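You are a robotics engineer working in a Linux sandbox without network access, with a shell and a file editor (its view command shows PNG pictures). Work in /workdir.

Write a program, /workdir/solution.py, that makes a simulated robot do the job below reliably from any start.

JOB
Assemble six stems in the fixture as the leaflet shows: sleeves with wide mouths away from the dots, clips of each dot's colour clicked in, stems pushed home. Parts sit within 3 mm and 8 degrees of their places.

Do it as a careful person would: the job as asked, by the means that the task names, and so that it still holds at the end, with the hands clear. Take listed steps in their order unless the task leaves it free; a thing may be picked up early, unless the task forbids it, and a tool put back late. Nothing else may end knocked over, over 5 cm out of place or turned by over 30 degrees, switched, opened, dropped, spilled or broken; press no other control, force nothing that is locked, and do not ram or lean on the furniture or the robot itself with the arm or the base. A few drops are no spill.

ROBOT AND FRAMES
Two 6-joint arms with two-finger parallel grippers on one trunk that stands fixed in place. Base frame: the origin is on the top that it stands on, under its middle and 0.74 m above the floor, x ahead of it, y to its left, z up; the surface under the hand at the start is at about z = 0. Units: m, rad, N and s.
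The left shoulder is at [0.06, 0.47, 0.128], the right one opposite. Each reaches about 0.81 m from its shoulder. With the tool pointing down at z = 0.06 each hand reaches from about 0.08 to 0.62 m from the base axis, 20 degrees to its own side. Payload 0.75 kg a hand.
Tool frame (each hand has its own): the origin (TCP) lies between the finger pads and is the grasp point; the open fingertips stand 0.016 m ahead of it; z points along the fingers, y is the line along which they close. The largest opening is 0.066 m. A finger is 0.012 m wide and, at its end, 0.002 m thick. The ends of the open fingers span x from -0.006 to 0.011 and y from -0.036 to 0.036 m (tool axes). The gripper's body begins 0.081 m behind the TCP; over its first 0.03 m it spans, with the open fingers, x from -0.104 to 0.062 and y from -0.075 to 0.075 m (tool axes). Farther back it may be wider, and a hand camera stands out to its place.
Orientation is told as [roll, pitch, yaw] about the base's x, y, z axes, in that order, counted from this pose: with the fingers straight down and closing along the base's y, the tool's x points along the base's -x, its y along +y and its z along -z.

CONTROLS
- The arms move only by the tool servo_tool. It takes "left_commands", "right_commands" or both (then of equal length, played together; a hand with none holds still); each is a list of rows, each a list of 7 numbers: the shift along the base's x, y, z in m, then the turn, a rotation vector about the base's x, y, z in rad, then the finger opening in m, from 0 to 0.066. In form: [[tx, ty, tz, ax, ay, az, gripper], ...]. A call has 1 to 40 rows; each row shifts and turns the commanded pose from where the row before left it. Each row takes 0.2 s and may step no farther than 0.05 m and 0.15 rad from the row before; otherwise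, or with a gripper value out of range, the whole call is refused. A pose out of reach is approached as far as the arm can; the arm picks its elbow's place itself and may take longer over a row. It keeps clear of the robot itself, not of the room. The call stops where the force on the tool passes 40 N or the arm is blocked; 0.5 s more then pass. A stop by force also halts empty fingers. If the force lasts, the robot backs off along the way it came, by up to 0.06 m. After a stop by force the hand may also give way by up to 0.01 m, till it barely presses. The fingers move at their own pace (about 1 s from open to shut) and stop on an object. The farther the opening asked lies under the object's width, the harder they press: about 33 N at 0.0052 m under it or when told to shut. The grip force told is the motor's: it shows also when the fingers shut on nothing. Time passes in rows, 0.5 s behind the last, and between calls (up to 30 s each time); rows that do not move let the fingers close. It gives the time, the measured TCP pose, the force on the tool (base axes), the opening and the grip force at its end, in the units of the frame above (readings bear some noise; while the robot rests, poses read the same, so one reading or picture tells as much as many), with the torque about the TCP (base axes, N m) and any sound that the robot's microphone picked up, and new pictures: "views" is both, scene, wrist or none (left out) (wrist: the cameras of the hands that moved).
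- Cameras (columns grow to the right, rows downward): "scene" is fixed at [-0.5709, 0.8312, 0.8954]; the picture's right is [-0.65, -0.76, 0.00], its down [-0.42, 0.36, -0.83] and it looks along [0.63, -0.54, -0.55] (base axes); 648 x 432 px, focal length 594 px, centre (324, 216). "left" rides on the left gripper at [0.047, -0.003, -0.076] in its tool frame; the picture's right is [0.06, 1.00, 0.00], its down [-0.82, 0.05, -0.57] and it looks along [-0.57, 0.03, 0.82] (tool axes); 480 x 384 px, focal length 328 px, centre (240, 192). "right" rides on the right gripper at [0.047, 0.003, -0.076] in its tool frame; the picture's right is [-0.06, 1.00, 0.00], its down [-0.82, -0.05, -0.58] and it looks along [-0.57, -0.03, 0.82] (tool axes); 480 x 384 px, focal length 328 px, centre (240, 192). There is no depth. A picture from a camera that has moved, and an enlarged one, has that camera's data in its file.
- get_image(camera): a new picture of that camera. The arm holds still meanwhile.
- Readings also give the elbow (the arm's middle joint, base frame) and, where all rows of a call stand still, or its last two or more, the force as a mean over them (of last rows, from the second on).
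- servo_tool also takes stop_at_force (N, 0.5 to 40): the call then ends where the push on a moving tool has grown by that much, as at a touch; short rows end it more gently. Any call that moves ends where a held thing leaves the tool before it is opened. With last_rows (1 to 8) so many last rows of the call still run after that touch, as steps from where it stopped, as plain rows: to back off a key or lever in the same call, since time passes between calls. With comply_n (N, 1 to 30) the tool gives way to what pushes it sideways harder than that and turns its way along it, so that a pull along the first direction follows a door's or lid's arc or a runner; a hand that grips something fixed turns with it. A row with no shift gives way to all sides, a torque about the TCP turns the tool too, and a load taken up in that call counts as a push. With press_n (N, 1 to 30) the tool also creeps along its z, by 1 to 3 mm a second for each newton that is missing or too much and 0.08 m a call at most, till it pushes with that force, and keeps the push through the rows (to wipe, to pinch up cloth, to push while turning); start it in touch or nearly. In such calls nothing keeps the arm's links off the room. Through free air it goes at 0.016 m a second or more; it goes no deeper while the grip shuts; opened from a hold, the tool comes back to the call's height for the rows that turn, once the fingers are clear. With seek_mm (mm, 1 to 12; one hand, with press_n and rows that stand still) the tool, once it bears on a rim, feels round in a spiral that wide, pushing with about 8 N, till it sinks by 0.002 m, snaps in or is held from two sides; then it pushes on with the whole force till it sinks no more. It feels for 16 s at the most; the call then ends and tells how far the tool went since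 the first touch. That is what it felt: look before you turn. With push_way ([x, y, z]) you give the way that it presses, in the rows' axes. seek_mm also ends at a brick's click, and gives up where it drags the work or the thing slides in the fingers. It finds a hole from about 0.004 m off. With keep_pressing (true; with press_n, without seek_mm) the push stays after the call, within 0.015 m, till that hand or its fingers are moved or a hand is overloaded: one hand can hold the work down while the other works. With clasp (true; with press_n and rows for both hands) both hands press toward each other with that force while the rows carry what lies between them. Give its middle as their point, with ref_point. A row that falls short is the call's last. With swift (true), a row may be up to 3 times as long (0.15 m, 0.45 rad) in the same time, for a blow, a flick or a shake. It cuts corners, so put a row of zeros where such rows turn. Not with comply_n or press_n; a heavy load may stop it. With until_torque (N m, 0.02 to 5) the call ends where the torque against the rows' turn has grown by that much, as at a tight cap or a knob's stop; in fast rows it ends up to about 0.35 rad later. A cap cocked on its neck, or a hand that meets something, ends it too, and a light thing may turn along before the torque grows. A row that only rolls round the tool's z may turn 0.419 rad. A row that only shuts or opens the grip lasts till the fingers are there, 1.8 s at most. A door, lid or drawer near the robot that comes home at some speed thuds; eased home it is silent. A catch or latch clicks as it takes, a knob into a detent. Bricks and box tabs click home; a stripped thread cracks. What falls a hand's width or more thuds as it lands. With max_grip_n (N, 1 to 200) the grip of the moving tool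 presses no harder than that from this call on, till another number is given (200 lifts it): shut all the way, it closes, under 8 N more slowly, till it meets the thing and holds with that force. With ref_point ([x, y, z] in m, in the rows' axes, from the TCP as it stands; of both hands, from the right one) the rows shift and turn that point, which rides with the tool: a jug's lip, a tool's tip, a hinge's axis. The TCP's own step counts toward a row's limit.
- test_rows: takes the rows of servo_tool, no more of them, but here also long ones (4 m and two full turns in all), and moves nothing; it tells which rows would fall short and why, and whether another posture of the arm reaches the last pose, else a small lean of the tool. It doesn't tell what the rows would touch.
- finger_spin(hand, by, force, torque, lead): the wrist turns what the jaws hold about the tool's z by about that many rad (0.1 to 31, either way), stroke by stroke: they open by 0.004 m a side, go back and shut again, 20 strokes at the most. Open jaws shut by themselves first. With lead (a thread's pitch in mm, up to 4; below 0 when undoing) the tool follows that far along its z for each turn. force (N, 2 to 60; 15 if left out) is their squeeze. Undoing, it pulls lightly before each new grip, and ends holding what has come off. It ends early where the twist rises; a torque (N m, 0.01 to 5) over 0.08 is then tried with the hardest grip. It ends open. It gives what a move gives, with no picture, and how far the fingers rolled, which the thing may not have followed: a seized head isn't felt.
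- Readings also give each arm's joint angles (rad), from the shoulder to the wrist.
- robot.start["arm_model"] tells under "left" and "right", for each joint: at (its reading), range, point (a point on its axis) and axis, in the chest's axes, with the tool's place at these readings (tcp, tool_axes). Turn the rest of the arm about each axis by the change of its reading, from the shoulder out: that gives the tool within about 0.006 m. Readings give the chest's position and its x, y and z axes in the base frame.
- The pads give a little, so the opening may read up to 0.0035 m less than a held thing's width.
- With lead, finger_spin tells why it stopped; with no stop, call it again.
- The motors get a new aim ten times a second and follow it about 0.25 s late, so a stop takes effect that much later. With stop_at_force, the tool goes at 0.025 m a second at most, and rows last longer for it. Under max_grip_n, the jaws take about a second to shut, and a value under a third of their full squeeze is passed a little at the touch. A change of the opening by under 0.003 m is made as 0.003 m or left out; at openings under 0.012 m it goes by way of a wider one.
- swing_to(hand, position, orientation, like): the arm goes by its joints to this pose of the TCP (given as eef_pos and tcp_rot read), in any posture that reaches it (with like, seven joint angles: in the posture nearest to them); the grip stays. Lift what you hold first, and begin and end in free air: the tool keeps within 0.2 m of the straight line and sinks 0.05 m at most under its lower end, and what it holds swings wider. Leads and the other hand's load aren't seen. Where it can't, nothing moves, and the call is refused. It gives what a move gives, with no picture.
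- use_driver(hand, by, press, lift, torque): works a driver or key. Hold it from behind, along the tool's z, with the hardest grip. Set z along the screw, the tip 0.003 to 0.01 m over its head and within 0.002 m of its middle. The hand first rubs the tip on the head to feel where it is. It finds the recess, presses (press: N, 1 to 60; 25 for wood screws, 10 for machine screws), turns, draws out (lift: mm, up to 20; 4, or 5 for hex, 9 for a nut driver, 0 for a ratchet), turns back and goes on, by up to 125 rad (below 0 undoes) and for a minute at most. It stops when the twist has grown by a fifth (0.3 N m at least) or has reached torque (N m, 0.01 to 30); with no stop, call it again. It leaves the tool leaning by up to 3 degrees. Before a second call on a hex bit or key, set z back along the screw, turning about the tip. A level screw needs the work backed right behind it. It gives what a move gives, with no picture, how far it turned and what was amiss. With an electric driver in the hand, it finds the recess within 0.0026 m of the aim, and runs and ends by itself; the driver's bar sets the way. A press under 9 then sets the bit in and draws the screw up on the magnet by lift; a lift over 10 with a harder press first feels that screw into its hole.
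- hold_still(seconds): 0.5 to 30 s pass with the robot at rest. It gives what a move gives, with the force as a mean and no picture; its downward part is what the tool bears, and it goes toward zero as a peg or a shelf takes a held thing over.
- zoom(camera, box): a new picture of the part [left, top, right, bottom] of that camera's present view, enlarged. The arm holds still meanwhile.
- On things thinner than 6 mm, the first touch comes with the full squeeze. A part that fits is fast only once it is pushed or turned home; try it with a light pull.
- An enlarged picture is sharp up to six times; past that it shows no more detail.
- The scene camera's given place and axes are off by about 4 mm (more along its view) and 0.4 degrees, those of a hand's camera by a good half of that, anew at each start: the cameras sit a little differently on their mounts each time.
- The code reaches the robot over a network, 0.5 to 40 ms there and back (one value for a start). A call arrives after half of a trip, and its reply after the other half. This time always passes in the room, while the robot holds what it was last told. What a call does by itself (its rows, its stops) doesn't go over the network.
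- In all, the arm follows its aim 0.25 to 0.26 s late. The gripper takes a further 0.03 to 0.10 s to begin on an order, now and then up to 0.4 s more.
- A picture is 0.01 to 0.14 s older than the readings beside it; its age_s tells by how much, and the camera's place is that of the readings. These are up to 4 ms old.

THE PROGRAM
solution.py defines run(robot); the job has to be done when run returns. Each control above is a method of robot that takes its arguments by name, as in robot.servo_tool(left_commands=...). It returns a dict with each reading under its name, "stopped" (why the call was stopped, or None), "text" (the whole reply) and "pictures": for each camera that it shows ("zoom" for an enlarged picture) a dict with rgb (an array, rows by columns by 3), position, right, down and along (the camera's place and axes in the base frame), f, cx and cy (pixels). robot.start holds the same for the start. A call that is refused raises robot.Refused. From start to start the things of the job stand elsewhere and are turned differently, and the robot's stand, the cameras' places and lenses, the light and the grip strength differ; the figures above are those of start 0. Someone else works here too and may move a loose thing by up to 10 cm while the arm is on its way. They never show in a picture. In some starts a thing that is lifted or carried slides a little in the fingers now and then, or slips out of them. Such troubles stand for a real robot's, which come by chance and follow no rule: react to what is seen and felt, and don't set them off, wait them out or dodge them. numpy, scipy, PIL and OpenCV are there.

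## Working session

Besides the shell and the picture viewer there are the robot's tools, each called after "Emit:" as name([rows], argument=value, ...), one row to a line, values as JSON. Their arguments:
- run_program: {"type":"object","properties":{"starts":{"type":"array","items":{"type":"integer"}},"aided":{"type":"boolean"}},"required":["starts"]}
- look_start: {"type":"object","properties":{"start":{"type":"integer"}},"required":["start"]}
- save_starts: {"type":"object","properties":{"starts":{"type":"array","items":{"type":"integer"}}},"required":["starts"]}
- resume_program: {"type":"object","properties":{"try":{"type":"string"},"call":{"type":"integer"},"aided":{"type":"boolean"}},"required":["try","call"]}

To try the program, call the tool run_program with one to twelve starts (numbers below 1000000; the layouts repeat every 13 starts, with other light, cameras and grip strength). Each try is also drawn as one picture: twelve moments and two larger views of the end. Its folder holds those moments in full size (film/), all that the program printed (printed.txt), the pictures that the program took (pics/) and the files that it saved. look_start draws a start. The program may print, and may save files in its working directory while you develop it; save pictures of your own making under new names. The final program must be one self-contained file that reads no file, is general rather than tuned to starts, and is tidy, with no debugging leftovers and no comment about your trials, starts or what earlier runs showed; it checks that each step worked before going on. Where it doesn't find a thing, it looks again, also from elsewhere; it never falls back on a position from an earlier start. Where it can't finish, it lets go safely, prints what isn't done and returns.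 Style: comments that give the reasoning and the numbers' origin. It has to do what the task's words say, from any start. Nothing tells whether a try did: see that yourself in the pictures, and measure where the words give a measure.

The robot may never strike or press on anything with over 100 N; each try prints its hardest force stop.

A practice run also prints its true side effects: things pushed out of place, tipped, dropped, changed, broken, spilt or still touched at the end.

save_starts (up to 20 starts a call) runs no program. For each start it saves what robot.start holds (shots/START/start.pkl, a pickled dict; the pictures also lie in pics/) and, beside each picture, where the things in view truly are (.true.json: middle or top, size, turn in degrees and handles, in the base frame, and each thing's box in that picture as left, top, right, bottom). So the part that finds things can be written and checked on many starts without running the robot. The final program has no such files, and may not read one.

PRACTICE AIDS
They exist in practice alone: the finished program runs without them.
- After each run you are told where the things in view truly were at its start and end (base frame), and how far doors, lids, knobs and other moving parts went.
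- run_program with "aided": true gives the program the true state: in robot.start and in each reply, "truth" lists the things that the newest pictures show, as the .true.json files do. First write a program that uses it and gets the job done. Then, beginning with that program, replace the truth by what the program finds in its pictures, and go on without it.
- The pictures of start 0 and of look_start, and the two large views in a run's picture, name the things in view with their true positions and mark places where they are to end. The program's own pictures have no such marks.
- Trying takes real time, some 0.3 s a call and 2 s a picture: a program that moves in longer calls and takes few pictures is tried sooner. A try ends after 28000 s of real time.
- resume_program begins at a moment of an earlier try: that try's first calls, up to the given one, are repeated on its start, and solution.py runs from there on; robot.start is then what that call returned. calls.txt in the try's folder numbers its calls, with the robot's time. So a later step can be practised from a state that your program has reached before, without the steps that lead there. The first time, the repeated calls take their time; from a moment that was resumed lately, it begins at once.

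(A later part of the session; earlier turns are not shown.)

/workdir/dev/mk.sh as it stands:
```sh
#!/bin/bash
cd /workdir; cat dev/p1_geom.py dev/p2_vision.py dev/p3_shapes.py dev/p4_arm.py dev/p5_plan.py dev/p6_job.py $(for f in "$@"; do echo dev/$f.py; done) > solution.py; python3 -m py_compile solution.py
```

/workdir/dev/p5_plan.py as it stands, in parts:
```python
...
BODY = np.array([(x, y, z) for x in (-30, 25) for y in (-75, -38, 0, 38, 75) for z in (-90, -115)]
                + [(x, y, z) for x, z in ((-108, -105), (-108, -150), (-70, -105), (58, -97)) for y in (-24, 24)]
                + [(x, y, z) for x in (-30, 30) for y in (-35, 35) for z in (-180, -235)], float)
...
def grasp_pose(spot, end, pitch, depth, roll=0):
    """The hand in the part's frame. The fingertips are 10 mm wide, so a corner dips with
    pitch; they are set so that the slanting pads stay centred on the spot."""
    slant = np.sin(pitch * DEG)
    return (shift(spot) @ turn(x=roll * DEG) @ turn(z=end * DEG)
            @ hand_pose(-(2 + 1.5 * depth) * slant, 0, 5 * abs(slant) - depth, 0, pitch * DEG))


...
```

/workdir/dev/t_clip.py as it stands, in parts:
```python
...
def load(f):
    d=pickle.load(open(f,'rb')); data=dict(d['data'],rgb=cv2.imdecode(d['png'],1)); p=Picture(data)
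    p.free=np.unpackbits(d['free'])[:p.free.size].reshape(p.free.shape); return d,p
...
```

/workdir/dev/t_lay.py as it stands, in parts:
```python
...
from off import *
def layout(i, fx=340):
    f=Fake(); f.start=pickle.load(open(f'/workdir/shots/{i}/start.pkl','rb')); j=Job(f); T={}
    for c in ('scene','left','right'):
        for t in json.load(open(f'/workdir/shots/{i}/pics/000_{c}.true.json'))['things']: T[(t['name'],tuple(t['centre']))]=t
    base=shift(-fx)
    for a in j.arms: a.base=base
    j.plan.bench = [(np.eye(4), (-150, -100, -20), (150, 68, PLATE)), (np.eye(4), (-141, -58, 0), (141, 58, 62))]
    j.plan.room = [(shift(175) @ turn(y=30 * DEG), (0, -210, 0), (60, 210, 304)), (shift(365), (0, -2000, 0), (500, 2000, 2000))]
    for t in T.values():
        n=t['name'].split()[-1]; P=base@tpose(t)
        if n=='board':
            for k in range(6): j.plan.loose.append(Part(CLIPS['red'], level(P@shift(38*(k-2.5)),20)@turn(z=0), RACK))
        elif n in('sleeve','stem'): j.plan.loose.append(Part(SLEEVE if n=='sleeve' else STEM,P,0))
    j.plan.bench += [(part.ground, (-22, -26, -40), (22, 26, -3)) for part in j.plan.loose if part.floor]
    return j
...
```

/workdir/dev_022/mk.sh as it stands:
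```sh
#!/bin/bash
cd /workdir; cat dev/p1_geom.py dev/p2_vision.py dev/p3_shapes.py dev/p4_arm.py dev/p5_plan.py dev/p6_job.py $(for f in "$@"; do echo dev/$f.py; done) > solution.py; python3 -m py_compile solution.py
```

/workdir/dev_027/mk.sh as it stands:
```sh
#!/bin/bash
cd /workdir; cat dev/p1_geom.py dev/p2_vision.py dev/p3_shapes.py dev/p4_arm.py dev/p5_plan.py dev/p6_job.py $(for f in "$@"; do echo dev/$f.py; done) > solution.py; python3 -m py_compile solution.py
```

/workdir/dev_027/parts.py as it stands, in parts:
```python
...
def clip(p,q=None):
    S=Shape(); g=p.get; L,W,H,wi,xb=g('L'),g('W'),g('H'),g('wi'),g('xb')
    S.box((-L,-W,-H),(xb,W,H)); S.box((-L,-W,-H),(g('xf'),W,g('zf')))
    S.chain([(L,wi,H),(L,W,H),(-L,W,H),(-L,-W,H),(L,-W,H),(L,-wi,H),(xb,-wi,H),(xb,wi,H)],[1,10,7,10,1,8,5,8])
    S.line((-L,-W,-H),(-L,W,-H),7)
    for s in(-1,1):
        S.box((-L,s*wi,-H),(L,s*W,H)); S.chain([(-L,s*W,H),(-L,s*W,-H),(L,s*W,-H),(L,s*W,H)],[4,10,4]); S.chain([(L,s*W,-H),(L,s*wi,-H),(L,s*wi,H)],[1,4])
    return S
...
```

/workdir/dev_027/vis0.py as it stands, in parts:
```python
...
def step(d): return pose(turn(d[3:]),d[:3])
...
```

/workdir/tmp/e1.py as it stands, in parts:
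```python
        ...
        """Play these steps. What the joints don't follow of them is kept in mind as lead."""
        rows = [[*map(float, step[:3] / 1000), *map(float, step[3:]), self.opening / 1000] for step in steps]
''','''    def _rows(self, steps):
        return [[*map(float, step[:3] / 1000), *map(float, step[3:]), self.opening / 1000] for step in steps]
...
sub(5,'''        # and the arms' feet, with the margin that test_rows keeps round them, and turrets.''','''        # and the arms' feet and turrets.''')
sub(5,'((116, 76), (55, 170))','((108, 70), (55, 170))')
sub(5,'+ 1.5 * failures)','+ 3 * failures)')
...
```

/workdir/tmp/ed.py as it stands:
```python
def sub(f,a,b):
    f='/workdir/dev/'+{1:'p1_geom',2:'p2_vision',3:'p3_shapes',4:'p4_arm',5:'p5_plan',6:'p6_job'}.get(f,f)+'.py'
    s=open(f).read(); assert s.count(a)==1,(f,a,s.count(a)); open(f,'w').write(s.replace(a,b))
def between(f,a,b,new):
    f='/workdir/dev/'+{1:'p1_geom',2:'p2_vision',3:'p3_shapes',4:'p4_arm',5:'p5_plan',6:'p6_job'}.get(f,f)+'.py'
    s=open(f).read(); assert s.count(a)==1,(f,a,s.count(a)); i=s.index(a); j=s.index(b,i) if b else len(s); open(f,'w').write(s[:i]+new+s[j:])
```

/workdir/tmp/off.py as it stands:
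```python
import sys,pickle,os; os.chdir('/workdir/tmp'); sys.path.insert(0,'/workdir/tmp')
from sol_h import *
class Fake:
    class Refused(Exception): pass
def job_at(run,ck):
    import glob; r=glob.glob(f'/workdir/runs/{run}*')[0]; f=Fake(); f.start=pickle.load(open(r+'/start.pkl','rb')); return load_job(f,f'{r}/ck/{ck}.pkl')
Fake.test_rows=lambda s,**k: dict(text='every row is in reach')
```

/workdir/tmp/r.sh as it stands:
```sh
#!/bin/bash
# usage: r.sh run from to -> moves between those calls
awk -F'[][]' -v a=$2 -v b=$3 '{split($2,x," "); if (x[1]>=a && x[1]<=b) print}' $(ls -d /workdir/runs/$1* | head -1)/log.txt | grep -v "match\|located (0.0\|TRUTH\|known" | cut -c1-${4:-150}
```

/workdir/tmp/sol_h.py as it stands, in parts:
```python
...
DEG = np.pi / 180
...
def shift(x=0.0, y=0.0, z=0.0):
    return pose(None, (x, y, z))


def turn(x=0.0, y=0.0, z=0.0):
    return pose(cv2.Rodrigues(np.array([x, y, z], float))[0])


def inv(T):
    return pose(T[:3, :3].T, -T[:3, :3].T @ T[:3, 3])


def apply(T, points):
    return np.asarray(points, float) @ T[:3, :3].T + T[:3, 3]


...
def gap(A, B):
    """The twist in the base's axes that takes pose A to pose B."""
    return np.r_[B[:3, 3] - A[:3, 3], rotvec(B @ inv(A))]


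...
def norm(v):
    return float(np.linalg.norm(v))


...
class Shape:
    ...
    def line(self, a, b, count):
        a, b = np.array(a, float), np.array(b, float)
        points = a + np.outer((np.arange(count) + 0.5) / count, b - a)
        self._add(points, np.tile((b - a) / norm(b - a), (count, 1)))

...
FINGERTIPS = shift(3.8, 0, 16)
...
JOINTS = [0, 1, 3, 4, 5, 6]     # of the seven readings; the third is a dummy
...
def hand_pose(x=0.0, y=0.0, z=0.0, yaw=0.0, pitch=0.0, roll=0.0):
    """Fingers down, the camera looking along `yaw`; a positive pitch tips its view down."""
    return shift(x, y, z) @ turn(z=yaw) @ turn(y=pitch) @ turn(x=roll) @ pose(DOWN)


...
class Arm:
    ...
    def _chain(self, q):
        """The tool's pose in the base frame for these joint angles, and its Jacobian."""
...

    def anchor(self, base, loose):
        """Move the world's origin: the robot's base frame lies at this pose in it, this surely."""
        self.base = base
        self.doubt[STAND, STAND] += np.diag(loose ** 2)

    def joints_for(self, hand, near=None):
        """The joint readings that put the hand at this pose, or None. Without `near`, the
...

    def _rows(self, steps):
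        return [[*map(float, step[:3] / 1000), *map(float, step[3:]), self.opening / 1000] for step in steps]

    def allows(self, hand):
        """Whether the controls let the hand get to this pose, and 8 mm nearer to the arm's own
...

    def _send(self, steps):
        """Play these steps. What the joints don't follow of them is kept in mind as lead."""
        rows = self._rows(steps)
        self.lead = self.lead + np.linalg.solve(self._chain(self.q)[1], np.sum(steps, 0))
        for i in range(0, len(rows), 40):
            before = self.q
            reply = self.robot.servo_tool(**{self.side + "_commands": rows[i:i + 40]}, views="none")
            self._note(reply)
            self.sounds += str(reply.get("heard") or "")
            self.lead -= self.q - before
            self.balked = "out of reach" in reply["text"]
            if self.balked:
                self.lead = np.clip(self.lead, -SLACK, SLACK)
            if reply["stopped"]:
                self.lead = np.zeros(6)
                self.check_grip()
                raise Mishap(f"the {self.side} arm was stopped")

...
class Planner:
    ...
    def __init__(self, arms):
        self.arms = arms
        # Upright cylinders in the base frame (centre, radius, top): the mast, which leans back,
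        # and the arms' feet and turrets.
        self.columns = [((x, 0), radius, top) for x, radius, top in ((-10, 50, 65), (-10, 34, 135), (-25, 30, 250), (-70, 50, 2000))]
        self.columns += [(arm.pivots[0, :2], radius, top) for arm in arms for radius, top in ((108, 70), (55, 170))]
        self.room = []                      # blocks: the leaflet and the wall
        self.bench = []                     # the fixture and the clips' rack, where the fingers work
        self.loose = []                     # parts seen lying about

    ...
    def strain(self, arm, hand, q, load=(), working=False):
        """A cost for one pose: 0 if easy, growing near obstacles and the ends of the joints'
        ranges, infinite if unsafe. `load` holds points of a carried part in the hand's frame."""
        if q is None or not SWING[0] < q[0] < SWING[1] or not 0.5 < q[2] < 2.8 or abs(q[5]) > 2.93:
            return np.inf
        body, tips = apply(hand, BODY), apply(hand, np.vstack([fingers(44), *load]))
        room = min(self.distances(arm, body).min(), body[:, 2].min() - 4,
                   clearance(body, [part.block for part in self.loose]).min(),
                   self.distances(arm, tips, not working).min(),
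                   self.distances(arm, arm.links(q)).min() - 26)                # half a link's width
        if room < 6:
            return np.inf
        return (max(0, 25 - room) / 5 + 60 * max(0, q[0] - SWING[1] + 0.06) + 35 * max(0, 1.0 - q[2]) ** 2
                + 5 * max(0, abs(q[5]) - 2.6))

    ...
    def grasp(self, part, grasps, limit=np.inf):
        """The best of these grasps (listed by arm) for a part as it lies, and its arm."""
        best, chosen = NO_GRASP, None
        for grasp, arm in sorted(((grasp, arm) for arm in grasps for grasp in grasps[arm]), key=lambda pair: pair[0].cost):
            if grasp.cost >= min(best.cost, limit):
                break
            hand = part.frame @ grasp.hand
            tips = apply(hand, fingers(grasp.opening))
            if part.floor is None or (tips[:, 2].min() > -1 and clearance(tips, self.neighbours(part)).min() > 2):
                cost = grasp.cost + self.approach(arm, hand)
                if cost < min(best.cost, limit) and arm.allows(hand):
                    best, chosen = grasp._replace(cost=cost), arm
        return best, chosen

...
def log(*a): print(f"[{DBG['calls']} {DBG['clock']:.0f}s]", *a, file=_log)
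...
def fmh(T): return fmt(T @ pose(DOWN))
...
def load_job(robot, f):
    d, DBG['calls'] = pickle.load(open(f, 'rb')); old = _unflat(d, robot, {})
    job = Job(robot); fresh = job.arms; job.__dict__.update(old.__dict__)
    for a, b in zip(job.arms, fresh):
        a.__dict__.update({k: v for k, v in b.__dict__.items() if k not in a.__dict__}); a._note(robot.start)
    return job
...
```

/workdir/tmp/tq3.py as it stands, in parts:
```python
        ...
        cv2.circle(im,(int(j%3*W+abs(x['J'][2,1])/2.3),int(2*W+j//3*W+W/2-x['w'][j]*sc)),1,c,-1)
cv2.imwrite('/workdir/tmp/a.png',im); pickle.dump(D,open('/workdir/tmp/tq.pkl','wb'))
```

```bash
cd /workdir; cat > dev/x14.py <<'EOF'
def main(robot):
    job = load_job(robot, '/workdir/runs/040_start8/ck/clip4.pkl'); arm = job.arms[0]
    hand = hand_pose(-98.8, -389.5, 20, -88.4*DEG) @ inv(hand_pose()) @ grasp_pose(0, 0, 8, 2)
    log(fmh(hand), arm.joints_for(hand), fmh(arm.hand))
    q = arm.joints_for(hand)
    path = [arm._chain(arm.q + t * (q - arm.q))[0] for t in np.linspace(0, 1, 13)]
    inward = arm.pivots[0] - path[-1][:3, 3]
    steps = [gap(a, b) for a, b in zip(path, path[1:])] + [np.r_[8 * inward[:2] / norm(inward[:2]), -4, 0, 0, 0]]
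    for op in (66, 24, 0):
        arm.opening = op
        r = robot.test_rows(right_commands=arm._rows(steps)); print(op, {k: v for k, v in r.items() if k != 'pictures'})
EOF
dev/mk.sh hooks x14
```

```text
(no output)
```

Emit:
resume_program(try="040_start8", call=524, aided=true)

```text
start 8: the program ran to its end; ended at 738 s after 3 calls; force stops 0; side effects: none; picture: runs/041_start8/film.png
truly, at the start (base frame, m): large grey sleeve middle [0.124, -0.053, 0.013], turned -92.0 degrees; thick orange stem middle [0.063, 0.258, 0.006], turned 161.0 degrees; large grey sleeve middle [0.513, -0.408, 0.013], turned 169.0 degrees; thick orange stem middle [0.483, 0.341, 0.006], turned 94.0 degrees; large grey sleeve middle [0.233, -0.137, 0.013], turned 1.0 degrees; thick orange stem middle [0.258, 0.307, 0.006], turned 86.0 degrees; large grey sleeve middle [0.412, -0.297, 0.013], turned -10.0 degrees; thick orange stem middle [0.352, 0.381, 0.006], turned -80.0 degrees; large grey sleeve middle [0.365, -0.173, 0.013], turned 132.0 degrees; thick orange stem middle [0.242, 0.121, 0.006], turned -167.0 degrees; large grey sleeve middle [-0.014, -0.213, 0.013], turned -111.0 degrees; thick orange stem middle [0.421, 0.288, 0.006], turned -90.0 degrees; clip board middle [0.211, -0.293, 0.008], turned -87.0 degrees; cordless inspection lamp middle [0.051, 0.739, 0.238], turned -145.0 degrees
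truly, at the end (base frame, m): large grey sleeve middle [0.243, 0.002, 0.043], turned -90.0 degrees; thick orange stem middle [0.063, 0.258, 0.006], turned 161.0 degrees; large grey sleeve middle [0.339, 0.001, 0.043], turned -90.0 degrees; thick orange stem middle [0.483, 0.341, 0.006], turned 94.0 degrees; large grey sleeve middle [0.195, 0.001, 0.043], turned -90.0 degrees; thick orange stem middle [0.258, 0.307, 0.006], turned 86.0 degrees; large grey sleeve middle [0.291, 0.002, 0.043], turned -90.0 degrees; thick orange stem middle [0.352, 0.381, 0.006], turned -80.0 degrees; large grey sleeve middle [0.387, 0.002, 0.043], turned -90.0 degrees; thick orange stem middle [0.194, -0.031, 0.04], turned -90.0 degrees; large grey sleeve middle [0.435, 0.002, 0.043], turned -90.0 degrees; thick orange stem middle [0.421, 0.288, 0.006], turned -90.0 degrees; red clip middle [0.195, -0.002, 0.055], turned -92.0 degrees; blue clip middle [0.243, -0.001, 0.055], turned -92.0 degrees; green clip middle [0.216, -0.388, 0.02], turned -87.0 degrees; clip board middle [0.211, -0.293, 0.008], turned -87.0 degrees
-0.002, 0.013]}, {'name': 'clip board', 'centre': [0.211, -0.293, 0.008], 'size': [0.23, 0.05, 0.016], 'yaw': -87.0, 'tilt': 0, 'foot_top_z': [0.0, 0.016]}, {'name': 'cordless inspection lamp', 'centre': [0.051, 0.739, 0.238], 'size': [0.17, 0.374, 0.456], 'yaw': -145.0, 'tilt': 0, 'foot_top_z': [0.01, 0.466]}]}
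0 {'stopped': None, 'text': 'every row is in reach', 'every row is in reach': '', 'truth': [{'name': 'large grey sleeve', 'centre': [0.243, 0.002, 0.043], 'size': [0.102, 0.034, 0.025], 'yaw': -90.0, 'tilt': 0, 'foot_top_z': [0.03, 0.055]}, {'name': 'thick orange stem', 'centre': [0.063, 0.258, 0.006], 'size': [0.216, 0.017, 0.013], 'yaw': 161.0, 'tilt': 1, 'foot_top_z': [-0.002, 0.013]}, {'name': 'large grey sleeve', 'centre': [0.339, 0.001, 0.043], 'size': [0.102, 0.034, 0.025], 'yaw': -90.0, 'tilt': 0, 'foot_top_z': [0.03, 0.055]}, {'name': 'thick orange stem', 'centre': [0.483, 0.341, 0.006], 'size': [0.216, 0.017, 0.013], 'yaw': 94.0, 'tilt': 1, 'foot_top_z': [-0.002, 0.013]}, {'name': 'large grey sleeve', 'centre': [0.195, 0.001, 0.043], 'size': [0.102, 0.034, 0.025], 'yaw': -90.0, 'tilt': 0, 'foot_top_z': [0.03, 0.055]}, {'name': 'thick orange stem', 'centre': [0.258, 0.307, 0.006], 'size': [0.216, 0.017, 0.013], 'yaw': 86.0, 'tilt': 1, 'foot_top_z': [-0.002, 0.013]}, {'name': 'large grey sleeve', 'centre': [0.291, 0.002, 0.043], 'size': [0.102, 0.034, 0.025], 'yaw': -90.0, 'tilt': 0, 'foot_top_z': [0.03, 0.055]}, {'name': 'thick orange stem', 'centre': [0.352, 0.381, 0.006], 'size': [0.216, 0.017, 0.013], 'yaw': -80.0, 'tilt': 1, 'foot_top_z': [-0.002, 0.013]}, {'name': 'large grey sleeve', 'centre': [0.387, 0.002, 0.043], 'size': [0.102, 0.034, 0.025], 'yaw': -90.0, 'tilt': 0, 'foot_top_z': [0.03, 0.055]}, {'name': 'thick orange stem', 'centre': [0.194, -0.031, 0.04], 'size': [0.216, 0.017, 0.013], 'yaw': -90.0, 'tilt': 0, 'foot_top_z': [0.034, 0.046]}, {'name': 'large grey sleeve', 'centre': [0.435, 0.002, 0.043], 'size': [0.102, 0.034, 0.025], 'yaw': -90.0, 'tilt': 0, 'foot_top_z': [0.03, 0.055]}, {'name': 'thick orange stem', 'centre': [0.421, 0.288, 0.006],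 'size': [0.216, 0.017, 0.013], 'yaw': -90.0, 'tilt': 1, 'foot_top_z': [-0.002, 0.013]}, {'name': 'clip board', 'centre': [0.211, -0.293, 0.008], 'size': [0.23, 0.05, 0.016], 'yaw': -87.0, 'tilt': 0, 'foot_top_z': [0.0, 0.016]}, {'name': 'cordless inspection lamp', 'centre': [0.051, 0.739, 0.238], 'size': [0.17, 0.374, 0.456], 'yaw': -145.0, 'tilt': 0, 'foot_top_z': [0.01, 0.466]}]}
```

```bash
cd /workdir; cut -c1-130 runs/041_start8/printed.txt; head -2 runs/041_start8/log.txt | cut -c1-200; python3 - <<'EOF'
import sys; sys.path.insert(0,'/workdir/tmp')
import pickle,numpy as np
f=open('/workdir/runs/040_start8/raw.pkl','rb')
np.set_printoptions(suppress=True,precision=3,linewidth=200)
while True:
    try: n,k,r=pickle.load(f)
    except EOFError: break
    if 518<=n<=560: print(n,np.array(r['right_joint angles'])[[0,1,3,4,5,6]],r['right_eef_pos'],np.array(r['right_elbow']),[a[-70:] for b,a in r.items() if 'out of' in b])
EOF
```

```text
66 {'stopped': None, 'text': 'every row is in reach', 'every row is in reach': '', 'truth': [{'name': 'large grey sleeve', 'centre
24 {'stopped': None, 'text': 'every row is in reach', 'every row is in reach': '', 'truth': [{'name': 'large grey sleeve', 'centre
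0 {'stopped': None, 'text': 'every row is in reach', 'every row is in reach': '', 'truth': [{'name': 'large grey sleeve', 'centre'
[515 0s] (-98.8,-388.8,18.7|0.0,8.0,-88.4) [ 0.32 -0.41  2.68  0.16  0.84  1.75] (-96.8,-407.5,91.7|-0.1,15.8,-88.0)
[518 0s] END real 240s
518 [ 0.089 -0.583  2.471  0.227  1.299  1.529] [0.2176, -0.4129, 0.1227] [-0.055 -0.48   0.411] []
520 [ 0.086 -0.511  2.628  0.291  1.056  1.468] [0.2144, -0.407, 0.0698] [-0.035 -0.478  0.419] [": the arm would meet the robot's body; short by 0.011 m and 0.017 rad)"]
522 [ 0.084 -0.506  2.634  0.297  1.04   1.463] [0.2149, -0.4063, 0.0671] [-0.033 -0.478  0.419] [" 2: the arm would meet the robot's body; short by 0.006 m and 0.0 rad)"]
524 [ 0.028 -0.592  2.541  0.271  1.215  1.463] [0.2173, -0.4155, 0.106] [-0.058 -0.473  0.41 ] []
526 [ 0.248 -0.592  2.519  0.122  1.187  1.737] [0.2182, -0.4063, 0.107] [-0.054 -0.499  0.41 ] []
528 [ 0.305 -0.49   2.618  0.127  1.005  1.77 ] [0.2146, -0.399, 0.064] [-0.025 -0.497  0.421] []
530 [ 0.309 -0.483  2.623  0.134  0.993  1.765] [0.2138, -0.3976, 0.0613] [-0.023 -0.496  0.421] [": the arm would meet the robot's body; short by 0.006 m and 0.017 rad)"]
532 [ 0.274 -0.585  2.513  0.12   1.19   1.761] [0.2176, -0.4028, 0.1077] [-0.052 -0.501  0.411] []
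536 [ 0.065 -0.592  2.538  0.26   1.218 -1.639] [0.2156, -0.4117, 0.1068] [-0.058 -0.478  0.41 ] []
538 [ 0.131 -0.496  2.639  0.3    1.007 -1.639] [0.2165, -0.3987, 0.0644] [-0.029 -0.482  0.42 ] []
540 [ 0.134 -0.492  2.644  0.305  1.    -1.634] [0.2155, -0.3982, 0.0628] [-0.028 -0.482  0.421] [" 2: the arm would meet the robot's body; short by 0.008 m and 0.0 rad)"]
542 [ 0.061 -0.599  2.541  0.274  1.201 -1.641] [0.2183, -0.4096, 0.1071] [-0.06  -0.477  0.409] []
547 [-0.145 -0.555  2.553  0.375  1.265 -1.88 ] [0.2151, -0.4218, 0.1038] [-0.046 -0.455  0.414] []
549 [-0.075 -0.496  2.637  0.429  1.101 -1.918] [0.2157, -0.4071, 0.0727] [-0.03  -0.463  0.42 ] ["w 3: the arm would meet the robot's body; short by 0.01 m and 0.0 rad)"]
551 [-0.07  -0.492  2.641  0.431  1.093 -1.916] [0.2158, -0.4063, 0.0718] [-0.029 -0.464  0.421] [" 1: the arm would meet the robot's body; short by 0.005 m and 0.0 rad)"]
553 [-0.162 -0.567  2.553  0.396  1.264 -1.925] [0.218, -0.4212, 0.1072] [-0.049 -0.452  0.413] []
557 [ 0.29  -0.581  2.515  0.115  1.183 -1.41 ] [0.2175, -0.4007, 0.1064] [-0.05  -0.503  0.411] []
559 [ 0.335 -0.48   2.611  0.124  0.995 -1.372] [0.2159, -0.3938, 0.0637] [-0.021 -0.498  0.422] []
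```

```bash
cd /workdir; cat > tmp/balk.py <<'EOF'
import sys; sys.path.insert(0,'/workdir/tmp')
from off import *
import glob,re
out=[]
for d in sorted(glob.glob('/workdir/runs/0[34]*')):
    if not os.path.exists(d+'/raw.pkl') or not os.path.exists(d+'/start.pkl'): continue
    f=Fake(); f.start=pickle.load(open(d+'/start.pkl','rb'))
    if 'arm_model' not in f.start: continue
    arms={s:Arm(f,s) for s in('left','right')}
    fh=open(d+'/raw.pkl','rb')
    while True:
        try: n,k,r=pickle.load(fh)
        except Exception: break
        s='left' if 'left_commands' in k else 'right'; a=arms[s]
        q=np.array(r[s+'_joint angles'])[JOINTS]
        if q[2]<2.3: continue
        why=[v for b,v in r.items() if 'out of' in b]
        T=a._chain(q)[0]; T[:2,3]-=a.pivots[0,:2]; T=turn(z=-q[0]*a.axes[0,2])@T
        out.append((d[-11:],n,s,q,T,why[0] if why else '',r[s+'_gripper_width']))
pickle.dump(out,open('/workdir/tmp/balk.pkl','wb'))
print(len(out),sum(bool(o[5]) for o in out))
EOF
dev/mk.sh hooks; cp solution.py tmp/sol_h.py; python3 tmp/balk.py; cat > tmp/balk2.py <<'EOF'
import pickle,numpy as np,matplotlib; matplotlib.use('Agg'); import matplotlib.pyplot as P
o=pickle.load(open('/workdir/tmp/balk.pkl','rb'))
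q=np.array([x[3] for x in o]); T=np.array([x[4] for x in o]); b=np.array(['body' in x[5] for x in o])
f,A=P.subplots(2,2,figsize=(11,8)); r=np.hypot(T[:,0,3],T[:,1,3])
for ax,(x,y,l) in zip(A.flat,((r,T[:,2,3],'r z'),(q[:,2],q[:,4],'q2 q4'),(q[:,2],q[:,5],'q2 q5'),(q[:,2],q[:,1],'q2 q1'))):
    ax.plot(x[~b],y[~b],'.',ms=3); ax.plot(x[b],y[b],'rx'); ax.set_title(l); ax.grid()
P.tight_layout(); P.savefig('/workdir/tmp/a.png',dpi=80)
EOF
python3 tmp/balk2.py
```

```text
2529 72Traceback (most recent call last):
  File "/workdir/tmp/balk2.py", line 1, in <module>
    import pickle,numpy as np,matplotlib; matplotlib.use('Agg'); import matplotlib.pyplot as P
    ^^^^^^^^^^^^^^^^^^^^^^^^^^^^^^^^^^^^
ModuleNotFoundError: No module named 'matplotlib'
```

```bash
cd /workdir; cat > tmp/plot.py <<'EOF'
import numpy as np,cv2
def panel(x,y,b,label,W=480,H=340):
    im=np.full((H,W,3),255,np.uint8); x0,x1,y0,y1=x.min(),x.max(),y.min(),y.max()
    X=lambda v:int(45+(v-x0)/(x1-x0+1e-9)*(W-55)); Y=lambda v:int(H-22-(v-y0)/(y1-y0+1e-9)*(H-40))
    for t in np.linspace(x0,x1,6): cv2.line(im,(X(t),15),(X(t),H-22),(225,)*3); cv2.putText(im,f'{t:.3g}',(X(t)-15,H-6),0,.38,(0,0,0))
    for t in np.linspace(y0,y1,6): cv2.line(im,(45,Y(t)),(W,Y(t)),(225,)*3); cv2.putText(im,f'{t:.3g}',(2,Y(t)+4),0,.38,(0,0,0))
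    for u,v in zip(x[~b],y[~b]): cv2.circle(im,(X(u),Y(v)),1,(200,100,0),-1)
    for u,v in zip(x[b],y[b]): cv2.drawMarker(im,(X(u),Y(v)),(0,0,255),1,6)
    cv2.putText(im,label,(60,12),0,.45,(0,0,0)); return im
def sheet(ps,c=2): cv2.imwrite('/workdir/tmp/a.png',np.vstack([np.hstack(ps[i:i+c]) for i in range(0,len(ps),c)]))
EOF
cat > tmp/balk2.py <<'EOF'
import sys; sys.path.insert(0,'/workdir/tmp')
from plot import *
import pickle
o=pickle.load(open('/workdir/tmp/balk.pkl','rb')); o=[x for x in o if x[3][2]>2.45 and x[4][2,3]<140 and x[3][0]<1.3]
q=np.array([x[3] for x in o]); T=np.array([x[4] for x in o]); b=np.array(['body' in x[5] for x in o]); r=np.hypot(T[:,0,3],T[:,1,3])
sheet([panel(x,y,b,l) for x,y,l in ((r,T[:,2,3],'r z'),(q[:,2],q[:,4],'q2 q4'),(r,q[:,5],'r q5'),(q[:,2],q[:,1],'q2 q1'))])
EOF
python3 tmp/balk2.py
```

```text
(no output)
```

View /workdir/tmp/a.png

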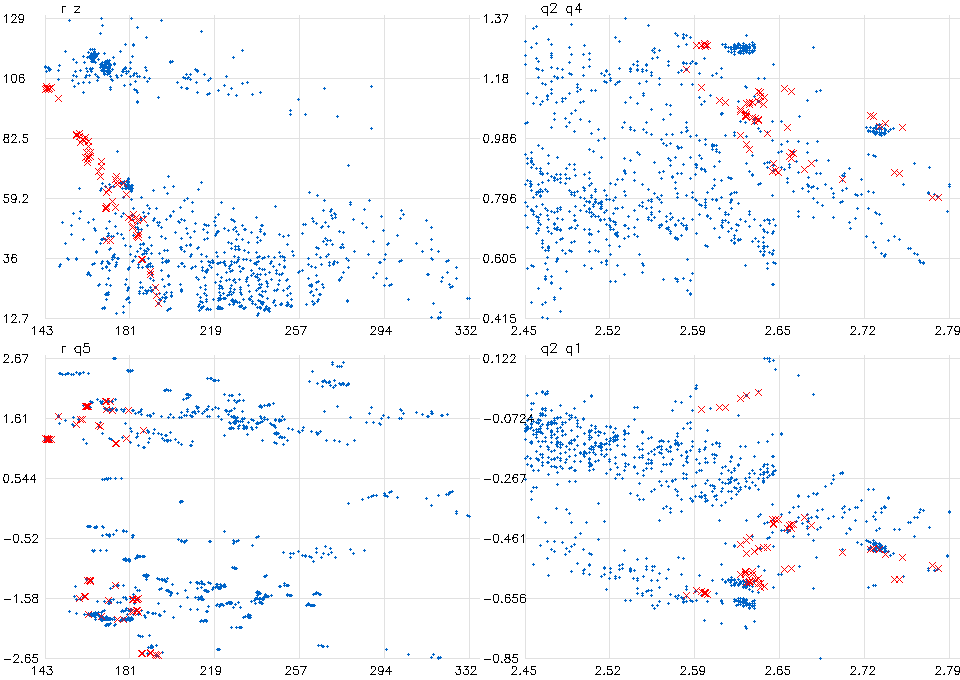

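```bash
cd /workdir; cat > tmp/balk3.py <<'EOF'
import sys; sys.path.insert(0,'/workdir/tmp')
from plot import *
from off import *
o=pickle.load(open('/workdir/tmp/balk.pkl','rb')); o=[x for x in o if x[3][2]>2.45 and x[4][2,3]<140 and x[3][0]<1.3]
q=np.array([x[3] for x in o]); b=np.array(['body' in x[5] for x in o])
def closest(pts):
    R=[]
    for x in o:
        p=apply(x[4]@FINGERTIPS,pts); r=np.hypot(p[:,0],p[:,1]); i=r.argmin(); R.append((r[i],p[i,2],p[i,1]))
    return np.array(R)
rail=closest([(x,y,-90) for x in(-30,0,25) for y in(-75,75)]); cam=closest([(-108,y,-105) for y in(-24,24)]+[(58,y,-97) for y in (-24,24)])
m=rail[:,0]<140; m2=(cam[:,0]<140)&(abs(q[:,5])>2.2); m3=(cam[:,0]<150)&(abs(q[:,5])<1.0)
sheet([panel(rail[m,0],rail[m,1],b[m],'rail r z'),panel(cam[m2,0],cam[m2,1],b[m2],'cam r z'),panel(rail[m,0],q[m,1],b[m],'rail r q1'),panel(cam[m3,0],cam[m3,1],b[m3],'front r z')])
EOF
python3 tmp/balk3.py
```

```text
(no output)
```

View /workdir/tmp/a.png

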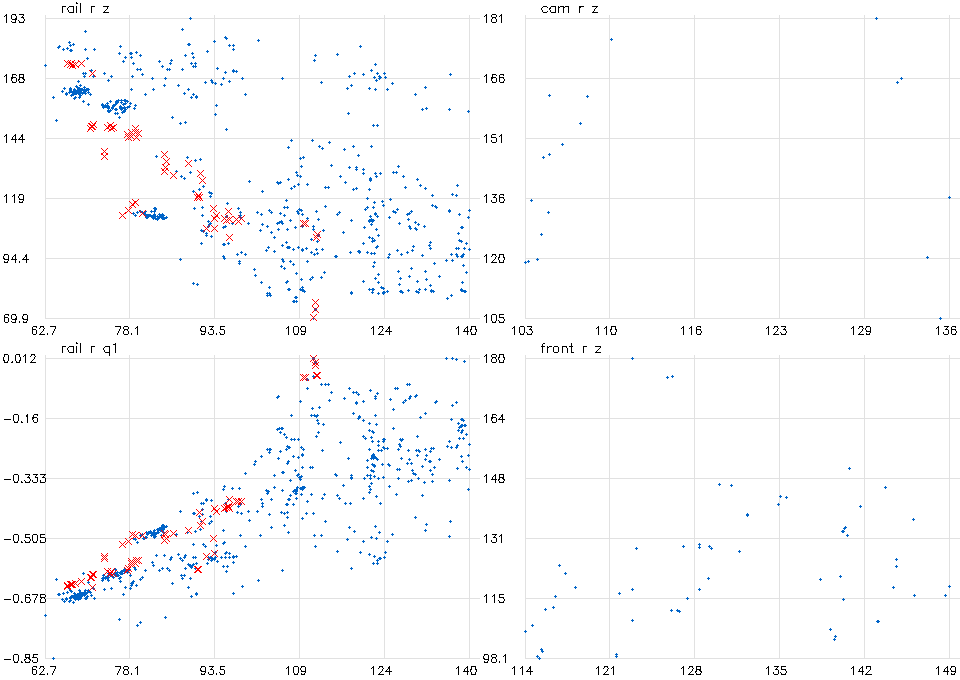

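```bash
cd /workdir; cp solution.py tmp/sol_h.py; python3 - <<'EOF'
import sys; sys.path.insert(0,'/workdir/tmp')
from ed import *
between(4,'    def _rows(self, steps):','    def _send(','')
sub(4,'        rows = self._rows(steps)\n','        rows = [[*map(float, step[:3] / 1000), *map(float, step[3:]), self.opening / 1000] for step in steps]\n')
sub(5,' and arm.allows(hand):',':')
sub(5,' and arm.allows(hand)\n','\n')
EOF
sed -i 's/def layout(i, fx=340):/FX={0:365,1:365,2:315,3:365,4:315,5:315,6:315,7:315,8:315,9:365,10:365,11:315,12:365}\ndef layout(i, fx=None):\n    fx=fx or FX[i]/; s/(141, 58, 62))/(141, 58, 47))/' dev/t_lay.py
dev/mk.sh hooks; cp solution.py tmp/sol_h.py; python3 dev/t_lay.py 0 1 2 3 4 5 6 7 8 9 10 11 12 > tmp/lay_old.txt &
sleep 3; python3 - <<'EOF'
import sys; sys.path.insert(0,'/workdir/tmp')
from ed import *
sub(5,'''        # and the arms' feet and turrets.''','''        # and each arm's foot and shoulder with the margin that the controls keep round them.''')
sub(5,'''        self.columns += [(arm.pivots[0, :2], radius, top) for arm in arms for radius, top in ((108, 70), (55, 170))]''',
'''        self.columns += [(arm.pivots[0, :2], radius, top) for arm in arms for radius, top in ((110, 72), (95, 114), (86, 132), (74, 150), (62, 172))]''')
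EOF
dev/mk.sh hooks; cp solution.py tmp/sol_h.py; python3 dev/t_lay.py 0 1 2 3 4 5 6 7 8 9 10 11 12 > tmp/lay_new.txt; wait; paste -d'\n' tmp/lay_old.txt tmp/lay_new.txt
```

```text
0  |  | 
0  |  | 
1  |  | 
1  |  | 
2 0 0 2 4 2 2 | 0 0 3 5 3 2 | 3 6 3 2 1 2
2 0 0 2 4 5 s2 | 0 0 3 5 6 s2 | 3 6 3 3 5 s2
3 6 5 5 6 5 s5 | 5 8 s3 5 4 s5 | s2 s2 s3 2 2 s5
3 6 5 5 8 s4 s7 | 5 8 s3 s3 s4 s7 | s2 s2 s3 s3 s4 s7
4  |  | 
4  |  | 
5  |  | 
5  |  | 
6 0 0 0 1 3 2 | 0 0 0 2 4 2 | 0 2 4 2 1 0
6 0 0 0 1 3 3 | 0 0 0 2 4 4 | 0 2 4 2 1 3
7  |  | 
7  |  | 
8 0 0 2 3 2 1 | 0 0 3 4 2 1 | 2 5 2 1 0 0
8 0 0 2 3 4 s2 | 0 0 3 4 5 s2 | 2 5 2 1 3 s2
9 0 0 0 0 1 2 | 0 0 0 2 1 1 | 0 1 0 0 0 2
9 0 0 0 0 1 2 | 0 0 0 2 1 1 | 0 1 0 0 0 3
10 0 1 4 6 5 s4 | 3 7 6 5 3 s4 | s0 s2 3 4 6 s4
10 0 1 4 6 s2 s7 | 3 7 6 s2 s2 s7 | s0 s2 4 s2 s2 s7
11 0 2 3 3 3 4 | 0 2 5 4 3 4 | 5 8 2 1 2 3
11 0 2 3 5 s2 s6 | 0 2 6 5 s2 s6 | 5 8 3 3 s2 s6
12 4 2 0 1 4 4 | 2 0 3 s2 5 3 | 3 7 s0 s2 2 2
12 4 2 0 1 4 7 | 2 0 3 s2 6 s3 | 3 7 s0 s2 4 s3
```

```bash
cd /workdir; cat > tmp/balk4.py <<'EOF'
import sys; sys.path.insert(0,'/workdir/tmp')
from plot import *
from off import *
from scipy.optimize import least_squares
o=pickle.load(open('/workdir/tmp/balk.pkl','rb')); o=[x for x in o if x[3][2]>2.45 and x[4][2,3]<140 and x[3][0]<1.3]
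q=np.array([x[3] for x in o]); b=np.array(['body' in x[5] for x in o]); H=np.array([x[4]@FINGERTIPS for x in o])
red=b&(q[:,1]<-0.2)
def dist(p,mode):
    ds=[]
    for s in(-1,1):
        P=H[:,:3,:3]@np.array([p[0],s*p[1],p[2]])+H[:,:3,3]
        if mode==0: c=np.array([p[3],0,p[4]]); ds.append(np.linalg.norm(P-c,axis=1))
        else:
            u=np.c_[np.sin(q[:,1]),0*q[:,1],np.cos(q[:,1])]; n=np.c_[np.cos(q[:,1]),0*q[:,1],-np.sin(q[:,1])]
            d=P-np.array([20,0,128]); t=np.clip((d*u).sum(1),p[3],300); ds.append(np.linalg.norm(d-t[:,None]*u,axis=1))
    return np.min(ds,0)
ps=[]
for mode in(0,1):
    f=lambda p:np.r_[dist(p,mode)[red]-p[5],0.5*np.minimum(dist(p,mode)[~b]-p[5]+3,0),(p[:5]-[0,70,-100,0,100])*0.03]
    r=least_squares(f,[0,70,-100,-10,100,100],loss='soft_l1'); d=dist(r.x,mode); print(mode,r.x.round(1),r.cost,np.std(d[red]),(d[~b]<r.x[5]-3).sum())
    m=d<r.x[5]+30; ps+=[panel(d[m],q[m,1],b[m],'d q1'),panel(d[m],q[m,5],b[m],'d q5')]
sheet(ps)
EOF
python3 tmp/balk4.py
```

```text
0 [ -3.7  39.  -75.4  39.4  76.  105.2] 62.98848926329943 1.9789252668126933 13
1 [ -3.   46.9 -99.  -42.1 100.   96.7] 164.31170356311105 4.194264156865089 11
```

View /workdir/tmp/a.png

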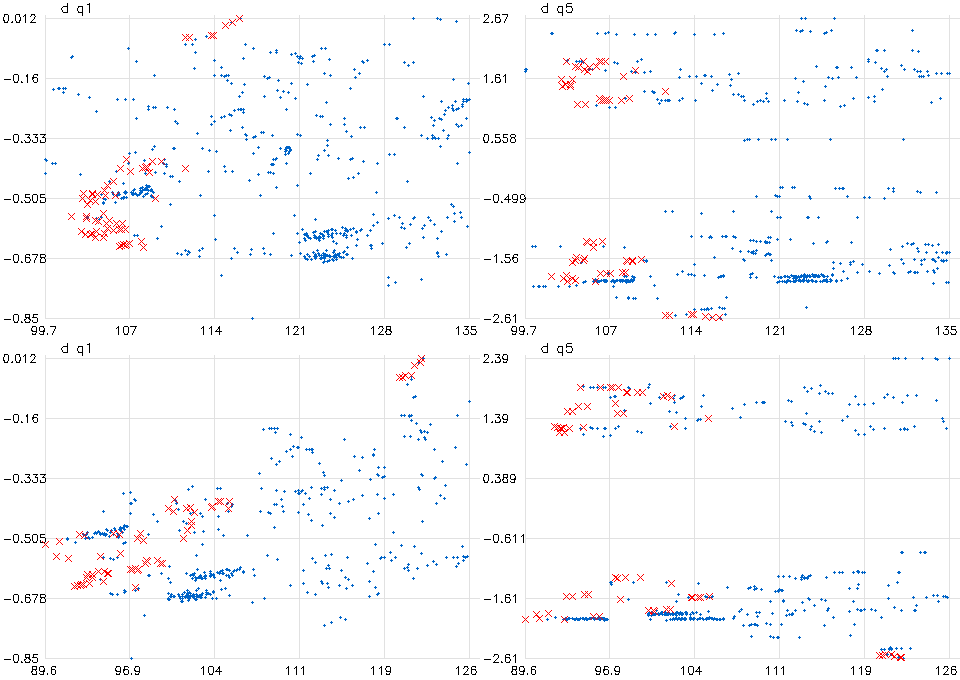

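```bash
cd /workdir; python3 - <<'EOF'
import sys; sys.path.insert(0,'/workdir/tmp')
from off import *
o=pickle.load(open('/workdir/tmp/balk.pkl','rb'))
for x in o:
    if 'body' in x[5] and (x[3][1]>-0.2 or x[3][0]>1.3 or x[4][2,3]>140 or x[3][2]<2.45):
        p=apply(x[4]@FINGERTIPS,BODY); r=np.hypot(p[:,0],p[:,1]); i=r.argmin()
        print(x[0],x[1],x[2][0],x[3].round(2),fmh(x[4]),BODY[i],p[i].round(0))
EOF
```

```text
/035_start0 400 r [ 0.62 -0.04  2.59  0.7   1.15 -2.57] (144.4,116.8,35.6|1.2,-43.0,119.2) [-30.  75. -90.] [ 96.  53. 109.]
/035_start0 401 r [ 0.62 -0.04  2.59  0.7   1.14 -2.57] (144.9,117.0,35.5|1.1,-42.9,119.1) [-30.  75. -90.] [ 96.  53. 109.]
/035_start0 402 r [ 0.62 -0.04  2.59  0.7   1.14 -2.57] (144.9,117.0,35.5|1.1,-42.9,119.1) [-30.  75. -90.] [ 96.  53. 109.]
/035_start0 403 r [ 0.62 -0.04  2.59  0.7   1.14 -2.57] (144.9,117.0,35.5|1.1,-42.9,119.1) [-30.  75. -90.] [ 96.  53. 109.]
/035_start0 404 r [ 0.62 -0.04  2.59  0.7   1.14 -2.57] (144.9,117.0,35.5|1.1,-42.9,119.1) [-30.  75. -90.] [ 96.  53. 109.]
/035_start0 405 r [ 0.62 -0.04  2.59  0.7   1.14 -2.57] (144.9,117.0,35.5|1.1,-42.9,119.1) [-30.  75. -90.] [ 96.  53. 109.]
/035_start0 406 r [ 0.62 -0.04  2.59  0.7   1.14 -2.57] (144.9,117.0,35.5|1.1,-42.9,119.1) [-30.  75. -90.] [ 96.  53. 109.]
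/035_start0 412 r [ 0.68 -0.04  2.61  0.73  1.1  -2.56] (148.0,119.1,30.7|0.9,-42.4,116.6) [-30.  75. -90.] [ 96.  58. 104.]
/035_start0 413 r [ 0.68 -0.04  2.61  0.74  1.1  -2.56] (147.7,119.6,29.7|0.9,-42.4,116.1) [-30.  75. -90.] [ 95.  59. 103.]
/035_start0 414 r [ 0.7  -0.01  2.62  0.78  1.08 -2.59] (147.2,123.1,24.6|0.5,-43.4,115.6) [ -30.   75. -115.] [102.  47. 115.]
/035_start0 415 r [ 0.7  -0.01  2.62  0.78  1.08 -2.59] (147.2,123.1,24.6|0.5,-43.4,115.6) [ -30.   75. -115.] [102.  47. 115.]
/035_start0 417 r [ 0.71  0.    2.63  0.79  1.06 -2.6 ] (147.8,123.5,21.5|0.6,-43.3,114.8) [ -30.   75. -115.] [101.  48. 112.]
/035_start0 418 r [ 0.73  0.01  2.64  0.81  1.04 -2.61] (147.8,124.9,18.5|0.6,-43.5,113.7) [ -30.   75. -115.] [100.  50. 109.]
/035_start0 419 r [ 0.73  0.01  2.64  0.81  1.04 -2.61] (147.8,124.9,18.5|0.6,-43.5,113.8) [ -30.   75. -115.] [100.  50. 109.]
```

```bash
cd /workdir; python3 - <<'EOF'
import sys; sys.path.insert(0,'/workdir/tmp')
from ed import *
sub(5,'''        # and each arm's foot and shoulder with the margin that the controls keep round them.''','''        # and the arms' feet, with the margin that the controls keep round them, and turrets.''')
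sub(5,'((110, 72), (95, 114), (86, 132), (74, 150), (62, 172))','((116, 76), (55, 170))')
sub(4,'''    def anchor(self''','''    def cramped(self, q):
        """Whether the controls would stop short of this posture. They keep the roots of the
        fingers about 105 mm from the front of the arm's own turret."""
        turret = apply(shift(*self.pivots[0, :2]) @ turn(z=q[0] * self.axes[0, 2]), (39, 0, 76))
        roots = apply(self._chain(q)[0] @ FINGERTIPS, [(-4, -39, -75), (-4, 39, -75)])
        return np.linalg.norm(roots - turret, axis=1).min() < 108

    def anchor(self''')
sub(5,'or abs(q[5]) > 2.93:','or abs(q[5]) > 2.93 or arm.cramped(q):')
EOF
dev/mk.sh hooks; cp solution.py tmp/sol_h.py; python3 dev/t_lay.py 2 3 8 10 11 12; tmp/r.sh 040_start12 78 96 150 | grep -v "s\]   [lr] "; tmp/r.sh 040_start12 255 271 150 | grep -v "s\]   [lr] "
```

```text
2 0 0 2 4 3 s3 | 0 0 3 6 4 s3 | 3 6 3 3 2 s3
3 6 5 5 7 s4 s10 | 5 8 s3 6 s4 s10 | s2 s2 s3 4 s4 s10
8 0 0 2 3 2 s2 | 0 0 3 4 3 s2 | 2 5 2 2 1 s2
10 0 1 4 6 s3 s9 | 3 7 s1 s2 s3 s9 | s0 s2 s1 s2 s3 s9
11 0 2 3 4 s2 s6 | 0 2 6 5 s2 s6 | 5 8 4 3 s2 s6
12 4 2 0 1 4 5 | 2 0 3 s2 5 4 | 3 7 s0 s2 4 7
[78 232s]   go (-200.5,89.7,36.9|-0.0,8.0,22.2) off [-1.5 -0.7 -0. ]
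[79 232s]   located (-204.3,88.0,12.5|-0.4,0.0,22.1) score 0.71 hand (-202.1,89.0,37.2|0.5,8.0,22.3)
[80 233s]   go (-202.2,88.8,23.0|0.0,8.0,22.1) off [-0.5  0.  -0.5]
[81 234s]   go (-203.1,88.4,16.1|0.0,8.0,22.1) off [1.1 0.2 0.6]
[82 235s]   go (-204.3,88.0,7.2|0.0,8.0,22.1) off [-0.4 -0.1 -0.4]
[84 238s]   go (-205.3,87.3,21.9|-0.1,8.0,21.8) off [ 1.4 -1.9  0.9]
[85 239s]   go (-195.6,89.1,90.0|-0.2,7.8,21.9) off [ 1.3 -3.1 -1.7]
[86 243s]   go (-118.0,44.7,85.8|-0.0,2.0,-90.0) off [-4.5  0.3 -1.7]
[87 243s]   held (0.2,0.0,6.7|0.0,-8.0,0.0) -> (-0.2,-0.1,7.2|0.1,-7.9,0.4)
[88 246s]   go (-119.9,-9.9,62.3|-0.1,1.9,-90.5) off [ 1.3  0.7 -1.2]
[89 247s]   go (-119.9,-6.4,53.3|-0.1,1.9,-90.5) off [ 0.5 -1.1 -1.6]
[90 248s]   go (-119.9,-2.9,46.3|-0.1,1.9,-90.5) off [-1.1  0.2 -0.5]
[91 249s]   go (-119.9,2.6,40.3|-0.1,1.9,-90.5) off [ 0.6 -2.1  2.8]
[92 250s]   lean [-0.  2. -4.] (-119.4,0.5,43.0|-0.0,1.1,-90.5)
[93 251s]   lean [-0.  2. -4.] (-120.0,0.7,42.5|-0.0,1.0,-90.5)
[94 251s]   lean [-0.  2. -4.] (-120.1,0.7,42.1|-0.0,1.0,-90.5)
[95 252s]   lean [-0.  2. -4.] (-120.0,0.6,41.9|-0.0,1.0,-90.5)
[95 252s] MISHAP the sleeve is caught on the posts
[255 416s]   go (147.2,-353.3,22.3|0.1,8.1,1.3) off [ 2.1 -0.  -1.1]
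[256 417s]   go (159.4,-353.2,90.0|0.1,8.4,1.3) off [ 2.2  1.1 -1.1]
[257 421s]   go (-25.2,-53.7,86.3|0.0,2.1,-90.0) off [ 0.1 -2.4  1.2]
[258 421s]   held (-0.2,0.0,6.2|-0.0,-8.1,0.0) -> (-0.6,0.0,6.0|1.2,-7.4,-0.5)
[259 423s]   go (-24.2,-10.5,63.5|-1.2,1.4,-89.7) off [ 1.6 -1.3 -2. ]
[260 424s]   go (-24.2,-7.0,54.5|-1.2,1.4,-89.7) off [1.7 2.1 2.5]
[261 425s]   go (-24.2,-3.5,47.5|-1.2,1.4,-89.7) off [ 0.  -0.1 -1.8]
[262 426s]   go (-24.2,2.0,41.5|-1.2,1.4,-89.7) off [ 2.1 -1.6  2. ]
[263 427s]   lean [-0.  2. -4.] (-21.9,0.1,39.5|-1.5,0.9,-90.0)
[264 428s]   lean [-0.  2. -4.] (-22.1,0.4,37.8|-1.5,1.0,-90.2)
[265 429s]   lean [-0.  2. -4.] (-22.2,0.3,35.6|-1.5,0.9,-90.2)
[268 431s]   go (-21.6,-0.1,65.6|-1.6,0.8,-90.1) off [-0.6  1.  -3.6]
[269 432s]   go (-21.3,0.6,90.0|-1.9,0.5,-89.9) off [0.3 2.1 4.4]
[270 432s]   located (-21.8,-0.3,43.2|21.6,-0.8,-90.1) score 0.73 hand (-21.2,2.4,94.4|-1.6,0.7,-89.7)
[270 432s] MISHAP the sleeve does not sit in its cradle
```

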